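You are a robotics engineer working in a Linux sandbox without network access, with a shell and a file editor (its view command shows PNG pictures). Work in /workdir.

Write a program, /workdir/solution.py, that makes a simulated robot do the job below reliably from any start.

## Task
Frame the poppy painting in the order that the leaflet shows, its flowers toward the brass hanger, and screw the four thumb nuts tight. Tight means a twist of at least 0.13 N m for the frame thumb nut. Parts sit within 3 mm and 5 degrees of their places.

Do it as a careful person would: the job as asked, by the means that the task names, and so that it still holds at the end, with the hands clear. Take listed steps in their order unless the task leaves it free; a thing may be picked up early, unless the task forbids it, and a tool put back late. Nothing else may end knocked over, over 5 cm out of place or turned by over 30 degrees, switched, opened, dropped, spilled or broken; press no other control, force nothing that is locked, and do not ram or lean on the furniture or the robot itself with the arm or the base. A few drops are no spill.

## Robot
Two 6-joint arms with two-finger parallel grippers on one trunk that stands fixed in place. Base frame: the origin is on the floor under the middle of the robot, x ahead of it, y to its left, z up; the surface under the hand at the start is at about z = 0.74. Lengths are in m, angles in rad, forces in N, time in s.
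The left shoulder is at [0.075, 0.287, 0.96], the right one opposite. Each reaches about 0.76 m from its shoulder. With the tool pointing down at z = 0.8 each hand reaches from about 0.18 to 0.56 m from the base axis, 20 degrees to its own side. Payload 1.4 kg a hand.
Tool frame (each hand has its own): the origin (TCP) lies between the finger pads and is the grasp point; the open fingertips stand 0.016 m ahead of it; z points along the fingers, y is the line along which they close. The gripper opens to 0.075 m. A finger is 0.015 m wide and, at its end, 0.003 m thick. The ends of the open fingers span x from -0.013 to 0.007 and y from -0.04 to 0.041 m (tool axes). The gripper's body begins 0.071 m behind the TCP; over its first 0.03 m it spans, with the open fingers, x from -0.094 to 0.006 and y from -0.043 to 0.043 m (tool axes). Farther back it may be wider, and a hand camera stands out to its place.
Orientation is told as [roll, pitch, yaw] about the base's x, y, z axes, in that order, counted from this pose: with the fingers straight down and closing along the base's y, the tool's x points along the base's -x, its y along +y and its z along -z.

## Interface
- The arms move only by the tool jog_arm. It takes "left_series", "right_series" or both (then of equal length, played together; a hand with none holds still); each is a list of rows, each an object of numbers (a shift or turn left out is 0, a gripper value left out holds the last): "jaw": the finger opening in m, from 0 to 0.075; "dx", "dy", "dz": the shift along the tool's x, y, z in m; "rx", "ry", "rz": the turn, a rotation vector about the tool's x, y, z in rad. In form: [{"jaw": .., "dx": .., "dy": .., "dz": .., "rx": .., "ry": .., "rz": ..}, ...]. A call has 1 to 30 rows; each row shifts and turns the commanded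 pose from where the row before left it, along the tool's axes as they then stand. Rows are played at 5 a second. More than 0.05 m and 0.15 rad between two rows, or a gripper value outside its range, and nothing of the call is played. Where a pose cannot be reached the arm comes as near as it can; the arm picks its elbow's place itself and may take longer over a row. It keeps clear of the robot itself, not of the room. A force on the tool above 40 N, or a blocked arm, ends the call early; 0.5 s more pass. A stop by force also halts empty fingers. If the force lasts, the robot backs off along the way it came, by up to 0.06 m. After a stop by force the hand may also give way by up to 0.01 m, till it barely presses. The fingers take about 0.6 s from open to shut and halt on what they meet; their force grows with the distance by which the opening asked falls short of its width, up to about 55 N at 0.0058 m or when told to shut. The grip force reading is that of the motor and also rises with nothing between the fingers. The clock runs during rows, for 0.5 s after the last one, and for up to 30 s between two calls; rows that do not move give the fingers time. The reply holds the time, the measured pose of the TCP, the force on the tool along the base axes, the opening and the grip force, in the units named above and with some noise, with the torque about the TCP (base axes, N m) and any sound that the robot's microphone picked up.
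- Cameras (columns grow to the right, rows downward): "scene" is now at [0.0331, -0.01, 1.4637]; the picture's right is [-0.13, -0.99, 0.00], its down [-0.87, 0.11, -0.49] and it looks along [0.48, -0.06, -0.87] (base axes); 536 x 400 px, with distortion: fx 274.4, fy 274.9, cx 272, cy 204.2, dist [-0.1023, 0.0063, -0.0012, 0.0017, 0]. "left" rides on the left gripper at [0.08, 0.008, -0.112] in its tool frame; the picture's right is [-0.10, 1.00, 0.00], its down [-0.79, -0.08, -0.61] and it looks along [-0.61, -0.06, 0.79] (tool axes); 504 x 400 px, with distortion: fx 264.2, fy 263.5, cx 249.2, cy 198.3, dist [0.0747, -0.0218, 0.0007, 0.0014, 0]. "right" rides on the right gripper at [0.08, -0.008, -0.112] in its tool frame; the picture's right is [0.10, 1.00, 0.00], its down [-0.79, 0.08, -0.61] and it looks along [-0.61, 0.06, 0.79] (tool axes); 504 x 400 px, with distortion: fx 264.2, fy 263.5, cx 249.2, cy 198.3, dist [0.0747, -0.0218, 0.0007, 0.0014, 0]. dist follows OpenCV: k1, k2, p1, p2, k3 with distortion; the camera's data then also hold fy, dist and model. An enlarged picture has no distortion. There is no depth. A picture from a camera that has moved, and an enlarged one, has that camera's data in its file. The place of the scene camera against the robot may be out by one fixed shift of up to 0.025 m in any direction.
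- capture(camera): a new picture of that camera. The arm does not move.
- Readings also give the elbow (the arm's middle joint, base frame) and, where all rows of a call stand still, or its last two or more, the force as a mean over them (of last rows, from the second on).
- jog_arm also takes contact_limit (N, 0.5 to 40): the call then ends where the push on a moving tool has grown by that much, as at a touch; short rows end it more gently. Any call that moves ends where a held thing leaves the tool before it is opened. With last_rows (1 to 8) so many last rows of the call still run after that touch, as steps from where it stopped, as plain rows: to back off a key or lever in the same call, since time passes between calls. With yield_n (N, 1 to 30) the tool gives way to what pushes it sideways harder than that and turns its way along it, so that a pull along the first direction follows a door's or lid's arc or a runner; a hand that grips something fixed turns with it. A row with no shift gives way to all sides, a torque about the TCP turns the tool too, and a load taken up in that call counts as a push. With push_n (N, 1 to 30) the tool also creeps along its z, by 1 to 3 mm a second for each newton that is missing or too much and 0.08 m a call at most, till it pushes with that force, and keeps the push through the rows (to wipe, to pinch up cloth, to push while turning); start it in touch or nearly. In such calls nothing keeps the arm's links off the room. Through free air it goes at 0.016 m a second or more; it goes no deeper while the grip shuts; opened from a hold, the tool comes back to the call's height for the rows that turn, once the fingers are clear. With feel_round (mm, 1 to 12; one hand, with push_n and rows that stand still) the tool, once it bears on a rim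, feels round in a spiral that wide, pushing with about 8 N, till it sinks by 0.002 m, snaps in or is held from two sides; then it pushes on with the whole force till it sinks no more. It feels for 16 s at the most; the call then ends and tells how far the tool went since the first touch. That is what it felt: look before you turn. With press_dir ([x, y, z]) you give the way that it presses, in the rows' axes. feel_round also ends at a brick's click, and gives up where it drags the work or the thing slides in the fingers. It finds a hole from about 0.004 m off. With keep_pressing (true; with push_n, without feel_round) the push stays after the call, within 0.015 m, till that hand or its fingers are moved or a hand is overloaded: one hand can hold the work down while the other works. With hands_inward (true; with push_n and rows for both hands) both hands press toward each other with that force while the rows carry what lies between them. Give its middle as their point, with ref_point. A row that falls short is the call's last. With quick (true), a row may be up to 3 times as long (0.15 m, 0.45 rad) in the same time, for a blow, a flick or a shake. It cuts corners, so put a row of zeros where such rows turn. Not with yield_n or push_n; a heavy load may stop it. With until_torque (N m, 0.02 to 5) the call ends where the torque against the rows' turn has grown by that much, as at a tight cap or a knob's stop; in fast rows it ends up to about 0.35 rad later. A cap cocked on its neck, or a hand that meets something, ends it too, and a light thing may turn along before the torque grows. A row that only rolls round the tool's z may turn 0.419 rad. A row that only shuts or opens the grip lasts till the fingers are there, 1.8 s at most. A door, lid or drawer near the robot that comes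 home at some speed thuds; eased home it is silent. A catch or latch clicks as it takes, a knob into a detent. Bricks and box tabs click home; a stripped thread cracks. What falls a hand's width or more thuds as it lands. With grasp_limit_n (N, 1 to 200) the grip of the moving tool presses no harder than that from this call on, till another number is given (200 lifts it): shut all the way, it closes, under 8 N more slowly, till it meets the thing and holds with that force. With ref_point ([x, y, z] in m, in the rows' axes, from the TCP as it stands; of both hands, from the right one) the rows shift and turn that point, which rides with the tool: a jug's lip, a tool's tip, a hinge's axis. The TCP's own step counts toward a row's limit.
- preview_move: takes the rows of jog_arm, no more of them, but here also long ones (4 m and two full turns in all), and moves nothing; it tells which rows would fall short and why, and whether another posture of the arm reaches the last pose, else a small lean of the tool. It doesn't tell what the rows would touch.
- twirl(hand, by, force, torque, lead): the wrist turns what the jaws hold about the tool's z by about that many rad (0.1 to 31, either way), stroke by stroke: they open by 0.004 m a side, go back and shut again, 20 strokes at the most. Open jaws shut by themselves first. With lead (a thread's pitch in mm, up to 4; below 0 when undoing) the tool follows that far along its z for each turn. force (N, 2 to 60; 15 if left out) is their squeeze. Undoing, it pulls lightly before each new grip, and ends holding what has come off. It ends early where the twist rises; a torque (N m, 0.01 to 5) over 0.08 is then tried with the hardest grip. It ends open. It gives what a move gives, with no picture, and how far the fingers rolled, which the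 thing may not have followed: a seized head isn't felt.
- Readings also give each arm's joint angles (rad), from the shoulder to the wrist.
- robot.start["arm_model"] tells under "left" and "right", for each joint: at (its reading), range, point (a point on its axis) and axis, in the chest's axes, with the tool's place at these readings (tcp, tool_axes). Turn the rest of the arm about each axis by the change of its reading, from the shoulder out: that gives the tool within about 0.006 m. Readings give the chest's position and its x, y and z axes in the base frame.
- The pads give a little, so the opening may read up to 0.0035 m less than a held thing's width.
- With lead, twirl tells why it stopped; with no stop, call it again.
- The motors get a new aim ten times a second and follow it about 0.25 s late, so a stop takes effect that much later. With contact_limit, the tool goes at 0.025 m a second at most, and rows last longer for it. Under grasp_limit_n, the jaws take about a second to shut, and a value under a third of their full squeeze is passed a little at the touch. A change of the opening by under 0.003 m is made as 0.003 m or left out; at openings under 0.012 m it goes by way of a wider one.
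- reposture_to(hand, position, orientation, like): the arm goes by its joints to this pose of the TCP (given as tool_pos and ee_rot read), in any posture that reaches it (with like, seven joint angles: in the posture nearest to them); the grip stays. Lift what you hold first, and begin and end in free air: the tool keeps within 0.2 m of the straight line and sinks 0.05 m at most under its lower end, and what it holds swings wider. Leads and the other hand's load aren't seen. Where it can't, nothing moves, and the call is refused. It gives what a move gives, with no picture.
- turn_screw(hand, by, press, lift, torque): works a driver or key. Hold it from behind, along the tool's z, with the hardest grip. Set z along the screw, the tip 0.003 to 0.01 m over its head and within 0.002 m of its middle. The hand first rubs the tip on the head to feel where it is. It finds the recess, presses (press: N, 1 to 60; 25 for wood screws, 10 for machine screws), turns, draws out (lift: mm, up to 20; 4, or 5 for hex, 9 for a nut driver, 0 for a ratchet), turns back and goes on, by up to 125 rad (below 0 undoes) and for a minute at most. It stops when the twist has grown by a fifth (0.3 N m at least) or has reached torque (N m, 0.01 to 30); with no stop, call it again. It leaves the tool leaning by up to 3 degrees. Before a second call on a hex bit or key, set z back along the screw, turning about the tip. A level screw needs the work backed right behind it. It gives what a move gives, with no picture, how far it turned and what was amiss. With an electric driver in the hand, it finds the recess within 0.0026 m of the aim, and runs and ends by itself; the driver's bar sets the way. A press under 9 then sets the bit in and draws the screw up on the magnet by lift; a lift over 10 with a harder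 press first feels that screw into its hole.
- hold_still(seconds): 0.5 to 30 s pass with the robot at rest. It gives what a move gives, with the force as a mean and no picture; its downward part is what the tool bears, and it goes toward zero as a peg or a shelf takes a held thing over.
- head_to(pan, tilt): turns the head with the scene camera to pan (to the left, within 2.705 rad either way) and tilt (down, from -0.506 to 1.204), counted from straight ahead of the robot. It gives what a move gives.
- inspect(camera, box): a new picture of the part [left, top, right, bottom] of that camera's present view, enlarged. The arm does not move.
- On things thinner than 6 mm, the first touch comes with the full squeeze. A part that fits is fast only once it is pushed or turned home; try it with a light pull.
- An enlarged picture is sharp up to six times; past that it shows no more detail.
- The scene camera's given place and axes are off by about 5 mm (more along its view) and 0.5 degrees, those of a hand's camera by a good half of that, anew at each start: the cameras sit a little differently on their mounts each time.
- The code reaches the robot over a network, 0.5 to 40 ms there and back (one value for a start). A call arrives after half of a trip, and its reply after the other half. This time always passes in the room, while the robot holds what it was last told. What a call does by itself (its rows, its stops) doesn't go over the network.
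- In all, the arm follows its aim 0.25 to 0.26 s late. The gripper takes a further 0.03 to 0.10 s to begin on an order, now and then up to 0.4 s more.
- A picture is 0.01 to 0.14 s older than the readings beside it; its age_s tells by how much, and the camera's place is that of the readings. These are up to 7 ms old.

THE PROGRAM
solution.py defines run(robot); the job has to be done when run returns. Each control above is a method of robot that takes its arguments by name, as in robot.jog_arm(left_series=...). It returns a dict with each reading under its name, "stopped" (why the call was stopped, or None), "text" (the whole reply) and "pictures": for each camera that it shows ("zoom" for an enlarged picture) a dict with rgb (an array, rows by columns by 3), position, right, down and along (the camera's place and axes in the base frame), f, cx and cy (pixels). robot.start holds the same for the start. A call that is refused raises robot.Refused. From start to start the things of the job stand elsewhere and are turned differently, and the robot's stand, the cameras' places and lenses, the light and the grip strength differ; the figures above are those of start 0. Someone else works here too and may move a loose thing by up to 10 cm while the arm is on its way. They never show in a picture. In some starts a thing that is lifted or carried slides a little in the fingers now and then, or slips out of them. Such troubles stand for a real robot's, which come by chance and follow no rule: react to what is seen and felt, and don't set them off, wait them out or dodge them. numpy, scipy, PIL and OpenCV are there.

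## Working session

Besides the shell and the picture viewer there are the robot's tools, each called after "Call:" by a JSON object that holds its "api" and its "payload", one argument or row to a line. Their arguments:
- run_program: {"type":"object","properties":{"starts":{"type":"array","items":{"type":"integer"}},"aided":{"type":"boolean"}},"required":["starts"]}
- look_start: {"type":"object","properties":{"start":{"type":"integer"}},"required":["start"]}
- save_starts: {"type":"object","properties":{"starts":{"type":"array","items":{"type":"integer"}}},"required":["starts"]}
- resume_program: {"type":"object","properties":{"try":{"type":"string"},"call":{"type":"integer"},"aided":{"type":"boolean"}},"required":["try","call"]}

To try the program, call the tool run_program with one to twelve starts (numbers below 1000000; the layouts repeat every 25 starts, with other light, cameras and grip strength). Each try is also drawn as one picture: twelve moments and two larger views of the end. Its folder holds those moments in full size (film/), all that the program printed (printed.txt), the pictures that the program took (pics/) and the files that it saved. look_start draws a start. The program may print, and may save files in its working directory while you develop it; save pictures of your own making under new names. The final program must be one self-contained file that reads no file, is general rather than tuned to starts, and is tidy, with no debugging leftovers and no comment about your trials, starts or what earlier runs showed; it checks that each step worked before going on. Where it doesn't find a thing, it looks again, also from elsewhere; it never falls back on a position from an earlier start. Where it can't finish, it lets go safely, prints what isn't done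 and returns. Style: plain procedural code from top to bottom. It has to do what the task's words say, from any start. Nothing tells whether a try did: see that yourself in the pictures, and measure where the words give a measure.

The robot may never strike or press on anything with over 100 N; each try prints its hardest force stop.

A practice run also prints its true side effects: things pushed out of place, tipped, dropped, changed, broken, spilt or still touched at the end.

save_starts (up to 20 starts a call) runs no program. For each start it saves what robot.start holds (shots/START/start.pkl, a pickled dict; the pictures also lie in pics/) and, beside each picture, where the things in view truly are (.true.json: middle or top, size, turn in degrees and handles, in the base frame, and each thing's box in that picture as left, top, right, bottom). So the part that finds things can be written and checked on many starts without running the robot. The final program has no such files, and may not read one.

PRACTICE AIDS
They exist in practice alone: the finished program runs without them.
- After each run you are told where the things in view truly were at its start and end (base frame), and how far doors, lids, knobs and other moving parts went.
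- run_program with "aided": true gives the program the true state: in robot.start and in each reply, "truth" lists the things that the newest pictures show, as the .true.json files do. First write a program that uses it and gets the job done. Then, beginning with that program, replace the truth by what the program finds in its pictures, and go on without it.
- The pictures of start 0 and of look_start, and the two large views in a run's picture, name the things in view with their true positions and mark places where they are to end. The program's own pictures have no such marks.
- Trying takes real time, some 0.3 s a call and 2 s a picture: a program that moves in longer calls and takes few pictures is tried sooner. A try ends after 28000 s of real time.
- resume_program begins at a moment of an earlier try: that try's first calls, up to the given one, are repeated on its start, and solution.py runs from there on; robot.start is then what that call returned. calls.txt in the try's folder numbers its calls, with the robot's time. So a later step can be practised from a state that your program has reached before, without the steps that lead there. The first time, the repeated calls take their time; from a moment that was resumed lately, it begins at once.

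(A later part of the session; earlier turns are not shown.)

View /tmp/a.png

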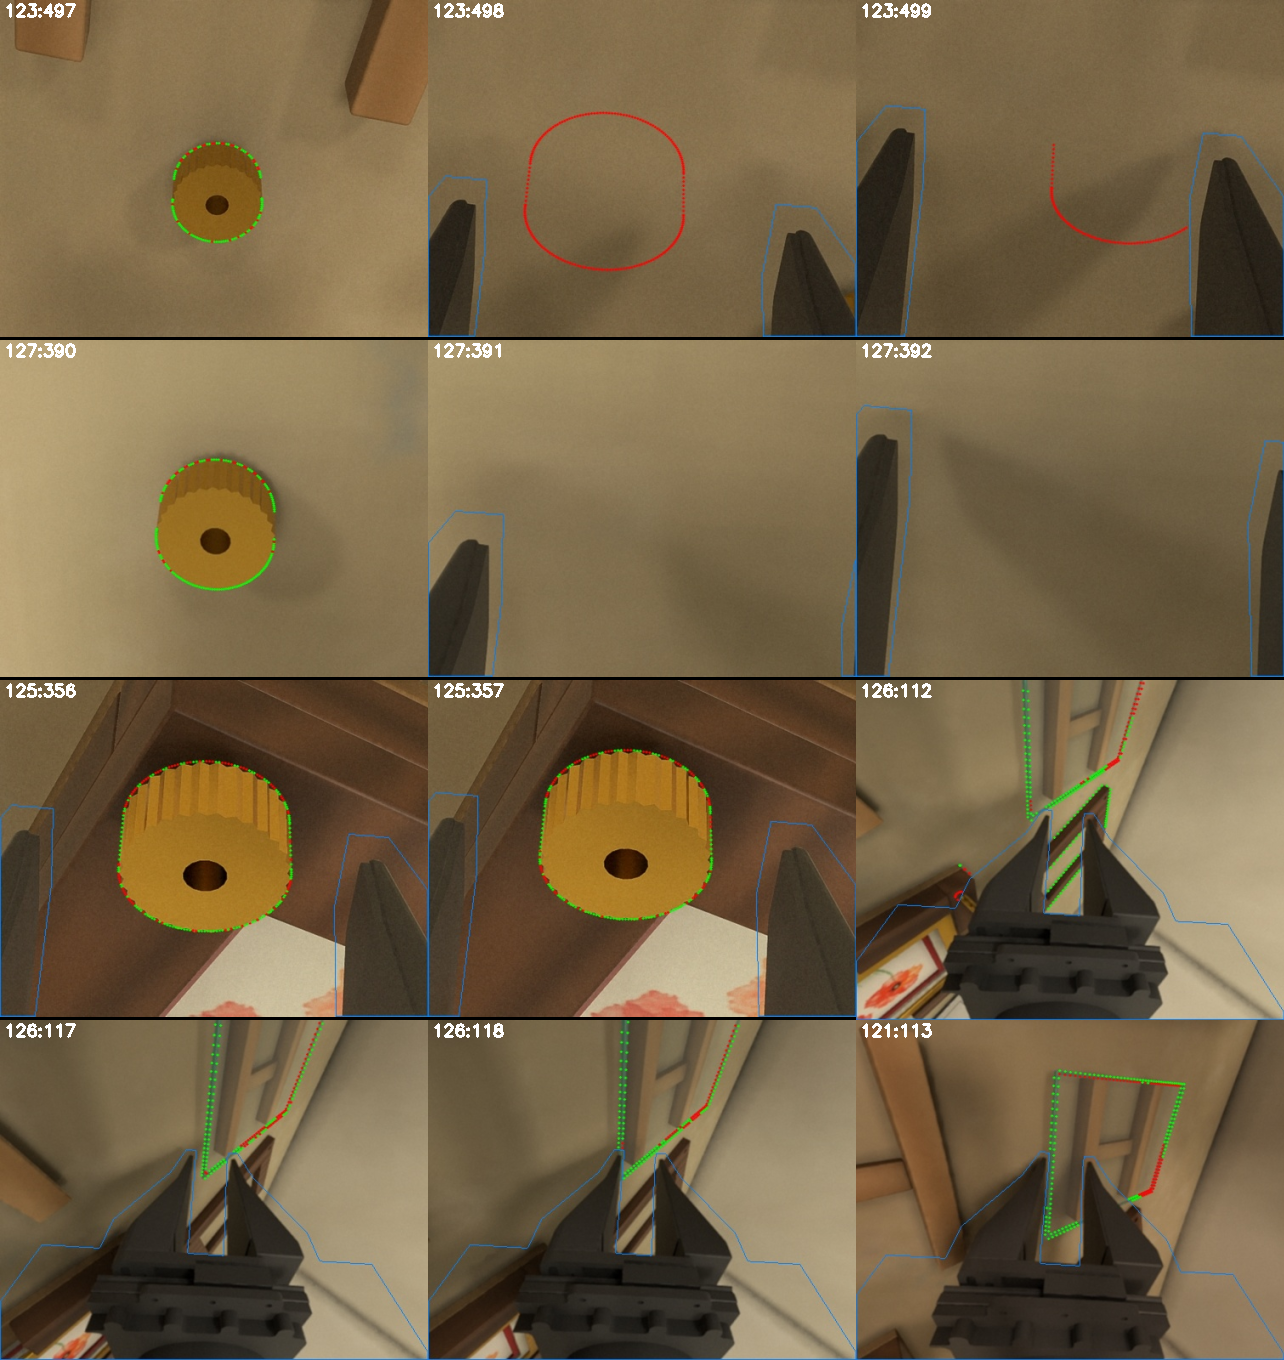

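```bash
cd /workdir/dev && wc -l geo.py kin.py vis.py ctl.py plan.py act.py find.py shove.py lay.py nut.py main.py trail.py && cat plan.py
```

```text
    84 geo.py
    75 kin.py
   409 vis.py
   339 ctl.py
   212 plan.py
   203 act.py
   297 find.py
    77 shove.py
   343 lay.py
   342 nut.py
    82 main.py
    73 trail.py
  2536 total

# ---------------------------------------------------------------- what the hands can reach

TIP = 0.0168
FINGER = np.array([[-0.046, -0.093, 0.025], [-0.033, -0.053, 0.019], [-0.0135, -0.033, 0.011], [0.005, -0.016, 0.006],
                   [TIP, -0.005, 0.0035]])
LAYERS = ['painting', 'red', 'cream', 'gilt', 'pane', 'frame']
SEAT = {'painting': 0.008, 'red': 0.011, 'cream': 0.014, 'gilt': 0.017, 'pane': 0.020, 'frame': WALL_H}
OVERLAP, PINCH_JAW = 0.012, 0.026
DIPS, TILTS = np.radians([28, 33, 38, 44, 50]), np.radians([14, 18, 22, 27, 33])
RELEASES = np.array(list(itertools.product(DIPS[2:], (0.008, 0.013))))
STAND = dict(part('box', pose()), blocks=np.array([block(-0.3, 0.158, -0.43, 0.43, 0.7, 0.9, 'unsure')] + [
    block(-0.3, 0.135, s * 0.24, s * 0.36, 0.9, 1.05, 'unsure') for s in (1, -1)]))


def hand_points(jaw):
    """Points on the surface of the fingers, the gripper's body, its camera and the wrist, in tool axes."""
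    points = []
    for z in np.r_[np.arange(TIP, -0.01, -0.005), -0.016, -0.024, -0.033, -0.046]:
        back, thick = (np.interp(z, FINGER[:, 0], FINGER[:, k]) for k in (1, 2))
        points += itertools.product(np.linspace(back, 0.006, 2 + int(-back / 0.012)),
                                    [s * (jaw / 2 + y) for s in (1, -1) for y in (0, thick)], [z])
    half = max(0.045, 0.032 + jaw / 2)
    points += itertools.product(np.linspace(-0.094, 0.008, 6), np.linspace(-half, half, 3), (-0.055, -0.072, -0.09))
    points += itertools.product((0.066, 0.094), (-0.022, 0, 0.022), (-0.104, -0.132))
    points += [(-0.044 + 0.033 * np.cos(a), 0.033 * np.sin(a), z) for a in np.arange(8) * np.pi / 4
               for z in (-0.12, -0.15, -0.18, -0.21)]
    return np.array(points)


def solids(thing):
    """Low and high corners of boxes that enclose a part."""
    if thing['kind'] == 'pane':
        return np.array([[-SHEET_X, -SHEET_Y, 0, SHEET_X, SHEET_Y, THICK['pane']]])
    rods = [[x - r, y - r, z0, x + r, y + r, z1 + 0.002] for x, y, r, z0, z1, _ in thing['rods']]
    return np.array(list(thing['blocks'][:, :6]) + rods)


def distance(X, things, far=0.02):
    """How far points are from the nearest of the things, up to a limit."""
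    flat_X = X.reshape(-1, 3)
    d = np.full(len(flat_X), far)
    for thing in things:
        boxes = solids(thing)
        low, high = boxes[:, :3].min(0), boxes[:, 3:].max(0)
        corners = apply(thing['T'], list(itertools.product(*zip(low, high))))
        near = np.nonzero(flat_X[:, 2] < corners[:, 2].max() + far)[0]
        near = near[((flat_X[near, :2] > corners.min(0)[:2] - far) & (flat_X[near, :2] < corners.max(0)[:2] + far)).all(1)]
        P = apply(inv(thing['T']), flat_X[near])
        for b in boxes:
            outside = np.maximum(b[:3] - P, P - b[3:])
            d[near] = np.minimum(d[near], norm(np.maximum(outside, 0), axis=1) + np.minimum(outside.max(1), 0))
    return d.reshape(X.shape[:-1])


def clearance(poses, jaw, things):
    """The room round the hand at each pose. The farther a point is from the fingertips, the more it needs."""
    points = hand_points(jaw)
    X = apply_each(poses, points)
    above_table = np.where(points[:, 2] > 0.004, 0.002, 0) + X[..., 2] - TABLE
    return (np.minimum(distance(X, things), above_table) - 0.025 * (TIP - points[:, 2])).min(-1)


def ease(hand, stages):
    """How well candidates can be carried out, from 1 (easily) down to 0 and below (not at all).

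    Each stage holds the candidates' tool poses, the jaws' opening and the things to keep clear of.
    """
    score = np.ones(np.broadcast_shapes(*[poses.shape[:-2] for poses, _, _ in stages]))
    model, readings = W.arms[hand].model, []
    for poses, _, _ in stages:
        q, margin = inverse(hand, inv(base_error(hand, model)) @ poses)
        q = np.broadcast_to(q - model[:6], score.shape + (6,))
        margin = np.minimum(margin, np.minimum(q - LIMITS[:, 0], LIMITS[:, 1] - q).min(-1))
        score = np.minimum(score, (margin - 0.06) / 0.25)
        readings.append(q)
    for q, (poses, jaw, things) in zip(readings, stages):
        poses = np.broadcast_to(poses, score.shape + (4, 4))
        near = (score > 0) & (poses[..., 0, 3] < 0.4)
        room = distance(apply_each(forward(hand, q[near]), hand_points(jaw)), [STAND], 0.03).min(-1)
        score[near] = np.minimum(score[near], (room - 0.003) / 0.027)
        if things is not None:
            score[score > 0] = np.minimum(score[score > 0], clearance(poses[score > 0], jaw, things) / 0.002)
    return score


def edge_frame(side, half_x=SHEET_X, half_y=SHEET_Y):
    """The middle of one of a part's four lower edges, with x pointing inward."""
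    return pose(R=rz(side * np.pi / 2)) @ pose([-(half_x, half_y)[side % 2], 0, 0])


def half_length(side):
    return (SHEET_X, SHEET_Y)[side % 2]


def border_grips(kind):
    """Ways to take a part by its border from above: tool poses in the part's axes, with width and awkwardness."""
    grips = []
    size, spots, low = (FRAME_X, FRAME_Y), (0.0, -0.007, 0.007), 0.002
    if kind == 'back':
        widths, spots, low = (WALL_W, WALL_W), (-0.036, 0.036), 0.011
    elif kind == 'frame':
        widths, spots = (FRAME_X - WINDOW_X, FRAME_Y - WINDOW_Y), (0.0, -0.025, 0.025)
    else:
        widths, size, low = BORDER[kind], (SHEET_X, SHEET_Y), -0.0025
    for side, way, lean, spot in itertools.product(range(4), (1, -1), np.radians([-20, -5, 10, 20, 30, 38, 45]), spots):
        R, width = tool_axes(way * np.pi / 2, lean), widths[side % 2]
        tips = np.array([[x, 0, TIP] for x in (-0.005, 0.006)]) @ R.T
        G = pose([width / 2, spot - tips[:, 1].mean(), low - tips[:, 2].min()], R)
        grips.append(SimpleNamespace(T=edge_frame(side, *size) @ G, side=side, width=width,
                                     cost=0.3 * abs(lean - 0.2) + 3 * abs(spot) + 0.03 * (side % 2 == 0)))
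    return grips


def tipped(side, tilt, roll=0.0):
    """A sheet raised at one side, and rolled, about a corner of its opposite edge."""
    corner = edge_frame(side) @ pose([2 * half_length(side), -np.sign(roll) * half_length(side + 1), 0])
    return corner @ pose(R=spin(0, roll) @ spin(1, tilt)) @ inv(corner)


def under_edge(grip, dip, jaw, tilt=0.0):
    """An open pinch, turned down by dip, whose lower finger bears the edge of a sheet that is tipped by tilt."""
    edge = edge_frame(grip.side)
    raised = (tipped(grip.side, tilt) @ edge)[:3, 3] - edge[:3, 3]
    return shifted(edge @ pose(R=spin(1, dip)) @ pose([0, 0, max(jaw / 2 - grip.G[2, 3], 0)]) @ grip.G, raised)


def scoop(grip, dip, back=0.0):
    """The open pinch with its lower fingertip just over the table, under the edge of a sheet on its rest."""
    T = under_edge(grip, dip, PINCH_JAW)
    low = apply(T, hand_points(PINCH_JAW)[:8])[:, 2].min()
    return shifted(T, UP * min(0.0015 - REST_H - low, 0) - back * edge_frame(grip.side)[:3, 0])


def letting_go(kind, side, high):
    """The tilt at which a sheet's edge, and the fingertip under it, is so high over the wall."""
    return np.arcsin((WALL_H + high - SEAT[kind]) / (2 * half_length(side)))


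@functools.lru_cache
def pinch_grips(kind):
    """Ways to take a sheet by its faces. G is the tool's pose in the axes of the edge that is held.

    With each go the poses, in the sheet's axes, to scoop it up, to carry it tipped and to let go of it.
    """
    grips = []
    for side, top, slant, spot in itertools.product(range(4), (1, -1), np.arange(-4, 5) * 0.2, np.arange(-2, 3) * 0.0125):
        R = rz(slant) @ np.array([[0, 0, 1], [top, 0, 0], [0, top, 0]])
        G = pose([OVERLAP, spot, THICK[kind] / 2] - TIP * R[:, 2], R)
        grip = SimpleNamespace(T=edge_frame(side) @ G, G=G, side=side, cost=0.4 * abs(slant) + 8 * abs(spot))
        grip.scoops = [scoop(grip, dip) for dip in DIPS]
        grip.carries = [tipped(side, tilt) @ grip.T for tilt in TILTS]
        grip.releases = [under_edge(grip, dip, 0.02, letting_go(kind, side, high)) for dip, high in RELEASES]
        grips.append(grip)
    return grips


def best_of(score, choices, cost):
    best = (score - cost).argmax(1)
    return score[np.arange(len(score)), best], choices[best]


def pinch_picks(hand, grips, T, things):
    """For each grip, the ease of picking a sheet up, the dip to scoop with and the tilt to close at."""
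    low, high = T @ np.array([g.scoops for g in grips]), T @ np.array([g.carries for g in grips])
    out = shifted(low, -0.018 * (T @ np.array([edge_frame(g.side) for g in grips]))[:, None, :3, 0])
    a, dips = best_of(ease(hand, [(low, PINCH_JAW, things), (out, PINCH_JAW, things), (shifted(out, 0.04 * UP), 0, None)]),
                      DIPS, 0.4 * DIPS)
    b, tilts = best_of(ease(hand, [(high, 0.006, things), (shifted(high, 0.04 * UP), 0, None)]), TILTS, 0.4 * TILTS)
    return np.minimum(a, b), dips, tilts


def pinch_places(hand, grips, seat, things):
    """For each grip, the ease of laying a sheet in, the tilt to come in at, and the dip and height to let go with."""
    low, high = seat @ np.array([g.releases for g in grips]), seat @ np.array([g.carries for g in grips])
    a, ends = best_of(ease(hand, [(low, 0.02, things), (low @ pose([0, 0, -0.025]), 0, None)]), RELEASES,
                      0.4 * np.abs(RELEASES[:, 0] - 0.78) + 40 * RELEASES[:, 1])
    b, tilts = best_of(ease(hand, [(shifted(high, -0.003 * UP), 0.013, things), (shifted(high, 0.04 * UP), 0, None)]),
                       TILTS, 0.4 * TILTS)
    return np.minimum(a, b), tilts, *ends.T


def border_places(hand, grips, T, things):
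    """For each grip, the ease of having the open fingers round the border of a part at a pose."""
    score = np.zeros(len(grips))
    for width in {g.width for g in grips}:
        some = np.array([g.width == width for g in grips])
        G = T @ np.array([g.T for g in grips])[some]
        score[some] = ease(hand, [(G, width + 0.009, things), (shifted(G, 0.05 * UP), 0, None)])
    return (score,)


def border_picks(hand, grips, T, things):
    """The same for picking up, where the fingertips may also come to stand on what the part lies on."""
    free, standing = (border_places(hand, grips, shifted(T, up * UP), things)[0] for up in (0, 0.004))
    return (np.maximum(free, 0.5 * standing),)


def pushes(side, spot, start):
    """Shut fingers in a gap of the wall, start outside the pocket: tool poses in the back's axes, and their awkwardness."""
    z = np.arange(TIP, -0.006, -0.001)
    back, thick = (np.interp(z, FINGER[:, 0], FINGER[:, k]) for k in (1, 2))
    tips = np.vstack([np.column_stack([x + 0 * z, s * thick, z]) for x in (back, 0.006) for s in (1, -1)])
    poses, costs = [], []
    for heading, lean in itertools.product(np.arange(24) * np.pi / 12, (0.0, 0.2, 0.4, 0.6, 0.75)):
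        R = tool_axes(heading, lean)
        X = tips @ R.T
        height = X[:, 2] - X[:, 2].min()
        lead = X[height < 0.006][X[height < 0.006, 0].argmax()]
        poses.append(pose([-start - lead[0], spot - X[height < 0.006, 1].mean(), WALL_H - 0.004 - X[:, 2].min()], R))
        costs.append(100 * (lead[0] - X[height < 0.002, 0].max()) + 0.2 * abs(lean - 0.3))
    return edge_frame(side) @ np.array(poses), np.array(costs)
```

```bash
cd /workdir/dev && cat lay.py
```

```text
# ---------------------------------------------------------------- the layers

PINCHED = ('painting', 'pane')


def pickings(name):
    """For each hand, the grips that can pick a layer up where it lies, each with its ease and its angles."""
    T, things = W.parts[name]['T'], obstacles(LAYERS[:LAYERS.index(name) + 1])
    grips, picks = (pinch_grips(name), pinch_picks) if name in PINCHED else (border_grips(name), border_picks)
    return {hand: [(grip, *pick) for grip, *pick in zip(grips, *picks(hand, grips, T, things)) if pick[0] > 0]
            for hand in SIDE}


def choose(name, picks, B):
    """The easiest way to lay a layer into the back, if that stands at B. None if there is no way."""
    ways = []
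    things = obstacles(LAYERS[:LAYERS.index(name) + 1] + ['back']) + [dict(W.parts['back'], T=B)]
    for hand, flip in itertools.product([hand for hand in picks if picks[hand]], (0, np.pi)[:1 + (name != 'painting')]):
        grips, seat = [pick[0] for pick in picks[hand]], flat(0, 0, SEAT[name], flip)
        if name in PINCHED:
            places = pinch_places(hand, grips, B @ seat, things)
        else:
            places = border_places(hand, grips, B @ flat(0, 0, WALL_H + 0.002, flip), things)
        for (grip, a, *pick), b, *place in zip(picks[hand], *places):
            awkward = grip.cost + (0.2 * (sum(pick) + place[0]) + 30 * place[2] - 0.45 if name in PINCHED else 0)
            if b > 0:
                ways.append(SimpleNamespace(hand=hand, grip=grip, seat=seat, pick=pick, place=place,
                                            score=min(a, b) - awkward + 0.03 * (hand == W.last)))
    return max(ways, key=lambda way: way.score, default=None)


def place_back():
    """If the hands cannot easily lay everything into the back where it stands, turn it and bring it nearer."""
    picks = {name: pickings(name) for name in LAYERS}

    def hardship(B, names=PINCHED):
        ways = [choose(name, picks[name], B) for name in names]
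        return 1 - min(way.score if way else -2 for way in ways)

    def ending(poses):
        return 6 * np.maximum(np.maximum(*[reach_to(hand, poses[..., :3, 3]) for hand in SIDE]) - 0.56, 0)

    trail('WAYS', [round(float(hardship(W.parts['back']['T'], [name])), 2) for name in LAYERS])
    if hardship(W.parts['back']['T'], LAYERS) > 0.55:
        slide_back(ending, lambda B: 3 * hardship(B))


def measure_load(hand, name, view):
    """See how a held part sits in the fingers: a pinched sheet by the scene camera, others by the hand's own."""
    carry_loads()
    pivot, spread = inv(W.arms[hand].load[1])[:3, 3], [0.002, 0.002, 0.002, 0.03, 0.03, 0.02]
    if name in PINCHED:
        view = enlarge('scene', np.vstack([apply(W.parts[n]['T'], corners_of(n)) for n in (name, 'back')]), 0.08)
        back = fit_part('back', W.parts['back']['T'], [view], [0.003, 0.003, 0, 0, 0, 0.01], (8, 5, 3, 2))
        view['T'], spread = W.parts['back']['T'] @ inv(back.T) @ view['T'], [0.003, 0.003, 0.0003, 0.01, 0.01, 0.04]
    fit = fit_part(name, W.parts[name]['T'], [view], spread, (11, 7, 4, 3, 2), pivot)
    if fit.share < 0.7:
        slid = seek(name, view, tool(hand), [(0.02, 0.002), (0, 1), (0.02, 0.002), (0, 1), (0.24, 0.02), (0, 1)])
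        other = fit_part(name, slid, [view], spread, (7, 4, 3, 2), pivot)
        trail('slid?', gap(fit.T, other.T) * 1000, fit.share, other.share)
        if other.share > fit.share + 0.06 and other.count > fit.count:
            fit = other
    seen = accept(name, fit, [view])
    hold(hand, name)
    return seen


def take_by_border(hand, name, way):
    grip_border(hand, name, way.grip.T, way.grip.width, 200 if name == 'frame' else 15)
    rise(hand, 0.045, 0.008)
    measure_load(hand, name, capture(hand))


def pinch_path(grip, dips, jaws, tilts, count=11):
    """Poses in a sheet's axes, and openings, with the lower finger under the sheet's edge; each goes from .. to."""
    rows = np.column_stack([np.linspace(*span, count) for span in (dips, jaws, tilts)])
    return np.array([under_edge(grip, *row) for row in rows]), rows[:, 1]


def take_by_pinch(hand, name, way):
    """Reach under a sheet's edge, nip it lightly, tip it up until it lies flat between the fingers and lift it."""
    arm, grip, (dip, tilt) = W.arms[hand], way.grip, way.pick

    def at(back, height=0.0):
        return shifted(W.parts[name]['T'] @ scoop(grip, dip, back), height * UP)

    use(hand)
    travel(hand, at(0.018, 0.04), PINCH_JAW)
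    first_sight(hand, name)
    line(hand, at(0.022, 0.008), 0.008)
    take_up_miss(hand, 0.7)
    sight(hand, name)
    W.touched.add(name)
    line(hand, at(0.016), 0.003)
    line(hand, at(0), 0.004)
    sight(hand, name)
    trail('scooped', miss_of(hand, at(0)) * 1000)
    T, nip = W.parts[name]['T'], OVERLAP * np.tan(dip) + THICK[name]
    through(hand, steps(intended(hand), T @ under_edge(grip, dip, nip), 0.0015), [PINCH_JAW, nip + 0.003], grasp_limit_n=5)
    set_jaw(hand, 0.0, 6)
    trail('nipped', arm.jaw, nip)
    poses = T @ pinch_path(grip, (dip, tilt), (nip, THICK[name]), (0.0, tilt))[0]
    if through(hand, poses):
        line(hand, poses[-1], 0.005)
    set_jaw(hand, 0.0, 4, grasp_limit_n=30)
    trail('closed', arm.jaw)
    if arm.jaw < 0.0005:
        raise Setback(f'the fingers missed the {name}')
    arm.load, arm.taken = (name, inv(grip.T)), tool(hand)
    rise(hand, 0.035, 0.01)


def holding_at(hand, T):
    """The tool's pose that puts the held part at a pose in the back's axes."""
    return W.parts['back']['T'] @ T @ inv(W.arms[hand].load[1])


def come_over(hand, name, T, point, back, near):
    """Bring the held part to a pose in the back's axes, until the cameras show a point of it near its goal."""
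    arm = W.arms[hand]

    def miss():
        d = miss_of(hand, holding_at(hand, T), apply(arm.load[1], point))
        trail('over', name, d * 1000)
        return norm(d[:3] * [1, 1, 0.4]) + 0.06 * abs(d[5])

    travel(hand, shifted(holding_at(hand, T), (STUD_H + 0.025 - apply(T, point)[2]) * UP))
    seen = [measure_load(hand, name, first_sight(hand, 'back'))]
    settle(hand, lambda: holding_at(hand, T), W.parts['back']['T'][:3, :3] @ back, lambda: miss() < near,
           lambda: seen.append(measure_load(hand, name, sight(hand, 'back'))), 6)
    if not any(seen) or miss() > 0.006:
        put_back(hand)
        raise Setback(f'the {name} could not be brought over its place')


def lay_in(hand, name, way):
    """Dip one corner of a sheet into the pocket, slide it to the side wall, push its edge to the far wall and let go."""
    arm, side = W.arms[hand], way.grip.side
    edge = edge_frame(side)
    tilt = way.place[0] if name in PINCHED else 0.008 / half_length(side)
    sign = -1 if (inv(edge) @ way.grip.T)[1, 0] > 0 else 1
    roll, low = sign * 0.005 / half_length(side + 1), max(SEAT[name] - 0.002, WALL_H - 0.008)
    corner = apply(edge, [2 * half_length(side), -sign * half_length(side + 1), 0])
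    axes = (way.seat @ edge)[:3, :3] * [1, -sign, 1]

    def sheet(ahead, aside, height, tilt=tilt, roll=0.0):
        return shifted(way.seat @ tipped(side, tilt, roll), axes @ [ahead, aside, height - SEAT[name]])

    come_over(hand, name, sheet(-0.004, -0.003, WALL_H + 0.004, roll=roll), corner, axes @ [0, -0.002, 0.022], 0.002)
    mark(name + '_over')
    marks = [sheet(-0.004, -0.003, low, roll=roll), sheet(-0.004, 0.004, low, roll=roll), sheet(-0.003, 0.003, low),
             sheet(0.005, 0.002, low)]
    marks.append(sheet(0.005, 0.002, SEAT[name] - 0.0005) if name in PINCHED else sheet(0.005, 0.002, SEAT[name] + 0.003, 0))
    marks = [intended(hand)] + [holding_at(hand, T) for T in marks]
    through(hand, [T for A, B in zip(marks, marks[1:]) for T in steps(A, B, 0.002) + [B]])
    true_pose(name)
    W.parts['back']['T'] = W.parts['back']['T'] @ pose(axes @ [0.003, 0.001, 0])
    load, arm.load = arm.load[1], None
    if name in PINCHED:
        poses, jaws = pinch_path(way.grip, (tilt, way.place[1]), (0.013, 0.02), (tilt, letting_go(name, side, way.place[2])))
        poses = W.parts['back']['T'] @ shifted(way.seat @ poses, 0.002 * axes[:, 0]) @ inv(load @ way.grip.T)
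        set_jaw(hand, 0.013, 3)
        through(hand, poses[1:], jaws[1:])
        line(hand, poses[-1] @ pose([0, 0, -0.022]), 0.003)
    else:
        set_jaw(hand, way.grip.width + 0.007, 3)
    W.parts[name]['T'] = W.parts['back']['T'] @ way.seat
    rise(hand, 0.04)


def in_back(name, points):
    return apply(inv(W.parts['back']['T']) @ W.parts[name]['T'], points)


def lay_on(hand, name, way):
    """Lower the frame over the studs."""
    holes = SQUARE * [STUD_X, STUD_Y, 0]
    for _ in range(6):
        come_over(hand, name, shifted(way.seat, (STUD_H + 0.003 - WALL_H) * UP), np.zeros(3), 0.015 * UP, 0.0009)
        mark(name + '_over')
        rise(hand, STUD_H - 0.008 - in_back(name, holes)[:, 2].mean(), 0.002)
        measure_load(hand, name, sight(hand, 'back'))
        trail('tops', in_back(name, holes)[:, 2] * 1000)
        true_pose(name)
        if in_back(name, holes)[:, 2].max() < STUD_H - 0.002:
            break
        rise(hand, 0.03, 0.006)
    else:
        raise Setback('the frame does not go over the studs')
    rise(hand, WALL_H - 0.001 - in_back(name, holes)[:, 2].mean(), 0.003)
    W.arms[hand].load = None
    set_jaw(hand, way.grip.width + 0.007, 3)
    W.parts[name]['T'] = W.parts['back']['T'] @ way.seat
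    rise(hand, 0.05)


def viewpoint(hand, side):
    """A tool pose to the left or right of the line from the shoulder, from which the camera sees into the back."""
    arm, middle = W.arms[hand], place_of('back')
    aside, lean, short, up = np.array(list(itertools.product((0.3, 0.55, 0.8, 1.05), (-0.1, 0.1, 0.3, 0.5),
                                                             (-0.03, 0, 0.03, 0.06), (0.09, 0.12)))).T
    heading = bearing(hand, middle) + side * aside
    poses = pose(middle + np.column_stack([-short * np.cos(heading), -short * np.sin(heading), up]), tool_axes(heading, lean))
    rim = apply(W.parts['back']['T'], lattice((1, 0.5), (1, 0.5), (0, 1)) * [FRAME_X, FRAME_Y, 0] + WALL_H * UP)
    blind = finger_mask(dict(arm.whole, T=arm.camera), np.eye(4), OPEN)
    uv = np.array([project(dict(arm.whole, T=T @ arm.camera), rim) for T in poses])
    shown = (in_view(arm.whole, uv, 5) & (sample(blind, uv) < 0.5)).mean(1)
    able = np.minimum(ease(hand, [(poses, OPEN, obstacles())]), 0.3)
    return poses[(3 * able + shown + 0.25 * aside - 0.3 * lean - 2 * up - short).argmax()]


def look_from_both_sides(hand, anchor, rider):
    """Two enlarged views of the back, placed by the part that is the anchor. The rider keeps its place on that part."""
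    views, riding = [], inv(W.parts[anchor]['T']) @ W.parts[rider]['T']
    for T in sorted([viewpoint(hand, side) for side in (1, -1)], key=lambda T: norm(gap(tool(hand), T)[3:])):
        travel(hand, T, OPEN)
        first_sight(hand, anchor)
        W.parts[rider]['T'] = W.parts[anchor]['T'] @ riding
        view = enlarge(hand, apply(W.parts['back']['T'], corners_of('back')))
        locate(hand, view, [anchor])
        views.append(dict(view, T=inv(W.parts[anchor]['T']) @ tool(hand) @ W.arms[hand].camera))
    return [dict(view, T=W.parts[anchor]['T'] @ view['T']) for view in views]


def studs_show(hand):
    """Whether the studs stand out of the frame's holes. One of them may be hidden."""
    views = look_from_both_sides(hand, 'frame', 'back')
    holes = apply(W.parts['frame']['T'], SQUARE * [STUD_X, STUD_Y, 0] + FRAME_H * UP)
    scores = [max(find_pin(view, hole, STUD_R, STUD_H - FRAME_TOP, 0.003)[1] for view in views) for hole in holes]
    trail('SEAT frame', np.array(scores), views=views, things=([W.parts['frame']], scenery(['frame'])))
    true_pose('frame')
    return sorted(scores)[1] > 0.35


def examine(hand, name):
    """Find how the newest sheet lies in the back. Returns whether it is in its seat, not on one wall or two."""
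    views = look_from_both_sides(hand, 'back', name)
    B, step, guesses = W.parts['back']['T'], WALL_H - SEAT[name], [W.parts[name]['T']]
    flip = flat(0, 0, 0, np.round(yaw_of(inv(B) @ guesses[0]) / np.pi) * np.pi)
    for i, j in itertools.product((0, 1, -1), repeat=2):
        height, slope = (0.75, 0.25) if i and j else (0.5 * bool(i or j), 0.5)
        guesses.append(B @ pose([0.002 * i, 0.002 * j, SEAT[name] + step * height],
                                turn(np.array([j / SHEET_Y, -i / SHEET_X, 0]) * step * slope)) @ flip)
    fits = [fit_part(name, T, views, [0.003, 0.003, 0.002, 0.03, 0.03, 0.03], (12, 7, 4, 2)) for T in guesses]
    best = max(fits, key=lambda fit: fit.share * fit.count)
    true_pose(name)
    if best.share < 0.35 or best.count < 60:
        trail('NOT SEEN', name, share=best.share, count=best.count, views=views, things=([dict(W.parts[name], T=best.T)], scenery([name])))
        raise Setback(f'the {name} is not in the back')
    W.parts[name]['T'] = best.T
    trail('SEAT', name, 'over', overhang(name)[0].mean(1) * 1000, 'high', overhang(name)[1].mean(1) * 1000, [round(float(f.share), 2) for f in fits], share=best.share, count=best.count, views=views, things=([W.parts[name]], scenery([name])))
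    return overhang(name)[1].max() < max(0.5 * step, 0.0018)


def overhang(name):
    """For each side of the pocket, how far a sheet reaches over its wall and how high it lies there, at both ends."""
    ends = [apply(inv(edge_frame(side)), in_back(name, SQUARE * [SHEET_X, SHEET_Y, 0])) for side in range(4)]
    ends = np.array([sorted(e[np.argsort(e[:, 0])[:2]].tolist(), key=lambda p: p[1]) for e in ends])
    return -ends[..., 0] - 0.001, ends[..., 2] - SEAT[name]


def nudge(name):
    """Push a sheet that lies on a wall into the pocket, through that wall's gap."""
    over, high = overhang(name)
    side = int((over.mean(1) + 0.3 * high.mean(1)).argmax())
    start = max(over[side].max(), 0) + 0.006
    poses, costs = pushes(side, 0.006 * np.sign(over[side, 1] - over[side, 0]), start)
    inward, things = edge_frame(side)[:3, 0], obstacles([name])
    stages = [(W.parts['back']['T'] @ shifted(poses, d), 0, things) for d in (0 * UP, (start + 0.003) * inward, 0.04 * UP)]
    scores = {hand: ease(hand, stages) - costs + 0.2 * (hand == W.last) for hand in SIDE}
    hand = max(scores, key=lambda hand: scores[hand].max())
    T = poses[scores[hand].argmax()]
    trail('NUDGE', name, hand, side, start, scores[hand].max())

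    def at(ahead, height):
        return W.parts['back']['T'] @ shifted(T, ahead * inward + height * UP)

    use(hand)
    travel(hand, at(0, 0.04), 0.0)
    first_sight(hand, 'back')
    settle(hand, lambda: at(0, 0.012), 0.02 * UP, lambda: norm(miss_of(hand, at(0, 0.012))[:3]) < 0.002,
           lambda: sight(hand, 'back'), 3)
    line(hand, at(0, 0), 0.004)
    line(hand, at(start + 0.003, 0), 0.002)
    line(hand, at(start - 0.005, 0), 0.003)
    W.parts[name]['T'] = shifted(W.parts[name]['T'], W.parts['back']['T'][:3, :3] @ inward * max(over[side].mean(), 0))
    rise(hand, 0.05)


def absorb(name):
    """From now on a layer counts as a part of the back. Under the pane the sheets look duller."""
    back, thing = W.parts['back'], W.parts.pop(name)
    blocks = thing['blocks'] + SEAT[name] * np.r_[UP, UP, 0, 0]
    if name == 'frame':
        turned = np.round((yaw_of(thing['T']) - yaw_of(back['T'])) / np.pi) * np.pi
        back['T'] = flat(*thing['T'][:2, 3], TABLE, yaw_of(thing['T']) - turned)
        back['blocks'] = np.vstack([back['blocks'], blocks])
    else:
        back['filling'] = back['filling'] + list(blocks)
    if name == 'pane':
        dull = {PAINT['red']: 'glazed red', PAINT['cream']: 'glazed cream', PAINT['table']: 'glazed cream'}
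        back['filling'] = [np.r_[b[:6], [PAINT[dull.get(paint, 'unsure')] for paint in b[6:]]] for b in back['filling']]
    W.laid.append(name)


def seated(name):
    """Whether the newest layer lies in its seat. A sheet that has only caught on a wall is pushed in."""
    T = inv(W.parts['back']['T']) @ W.parts[name]['T']
    if norm(T[:2, 3]) > 0.012 or abs(T[1, 0]) > 0.12:
        return False
    if name == 'frame':
        return studs_show(W.last)
    for _ in range(5):
        if examine(W.last, name):
            return True
        nudge(name)
    return examine(W.last, name)


def take(name):
    """Pick a layer up in a way that also lets the hand lay it in."""
    W.way = choose(name, pickings(name), W.parts['back']['T'])
    if not W.way:
        if name in THICK and norm(in_back(name, np.zeros(3))[:2]) < 0.06:
            nudge(name)
        raise Setback(f'no hand can bring the {name} to the back')
    trail('WAY', name, W.way.hand, W.way.score, W.way.grip.side, np.degrees(W.way.pick + W.way.place), W.way.grip.cost)
    (take_by_pinch if name in PINCHED else take_by_border)(W.way.hand, name, W.way)


def stack(name):
    """Lay one layer in its place and see that it lies there."""
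    if held() or not seated(name):
        if not held():
            take(name)
        (lay_on if name == 'frame' else lay_in)(W.way.hand, name, W.way)
        mark(name + '_laid')
        if not seated(name):
            raise Setback(f'the {name} does not lie flat')
    absorb(name)
    mark(name)
```

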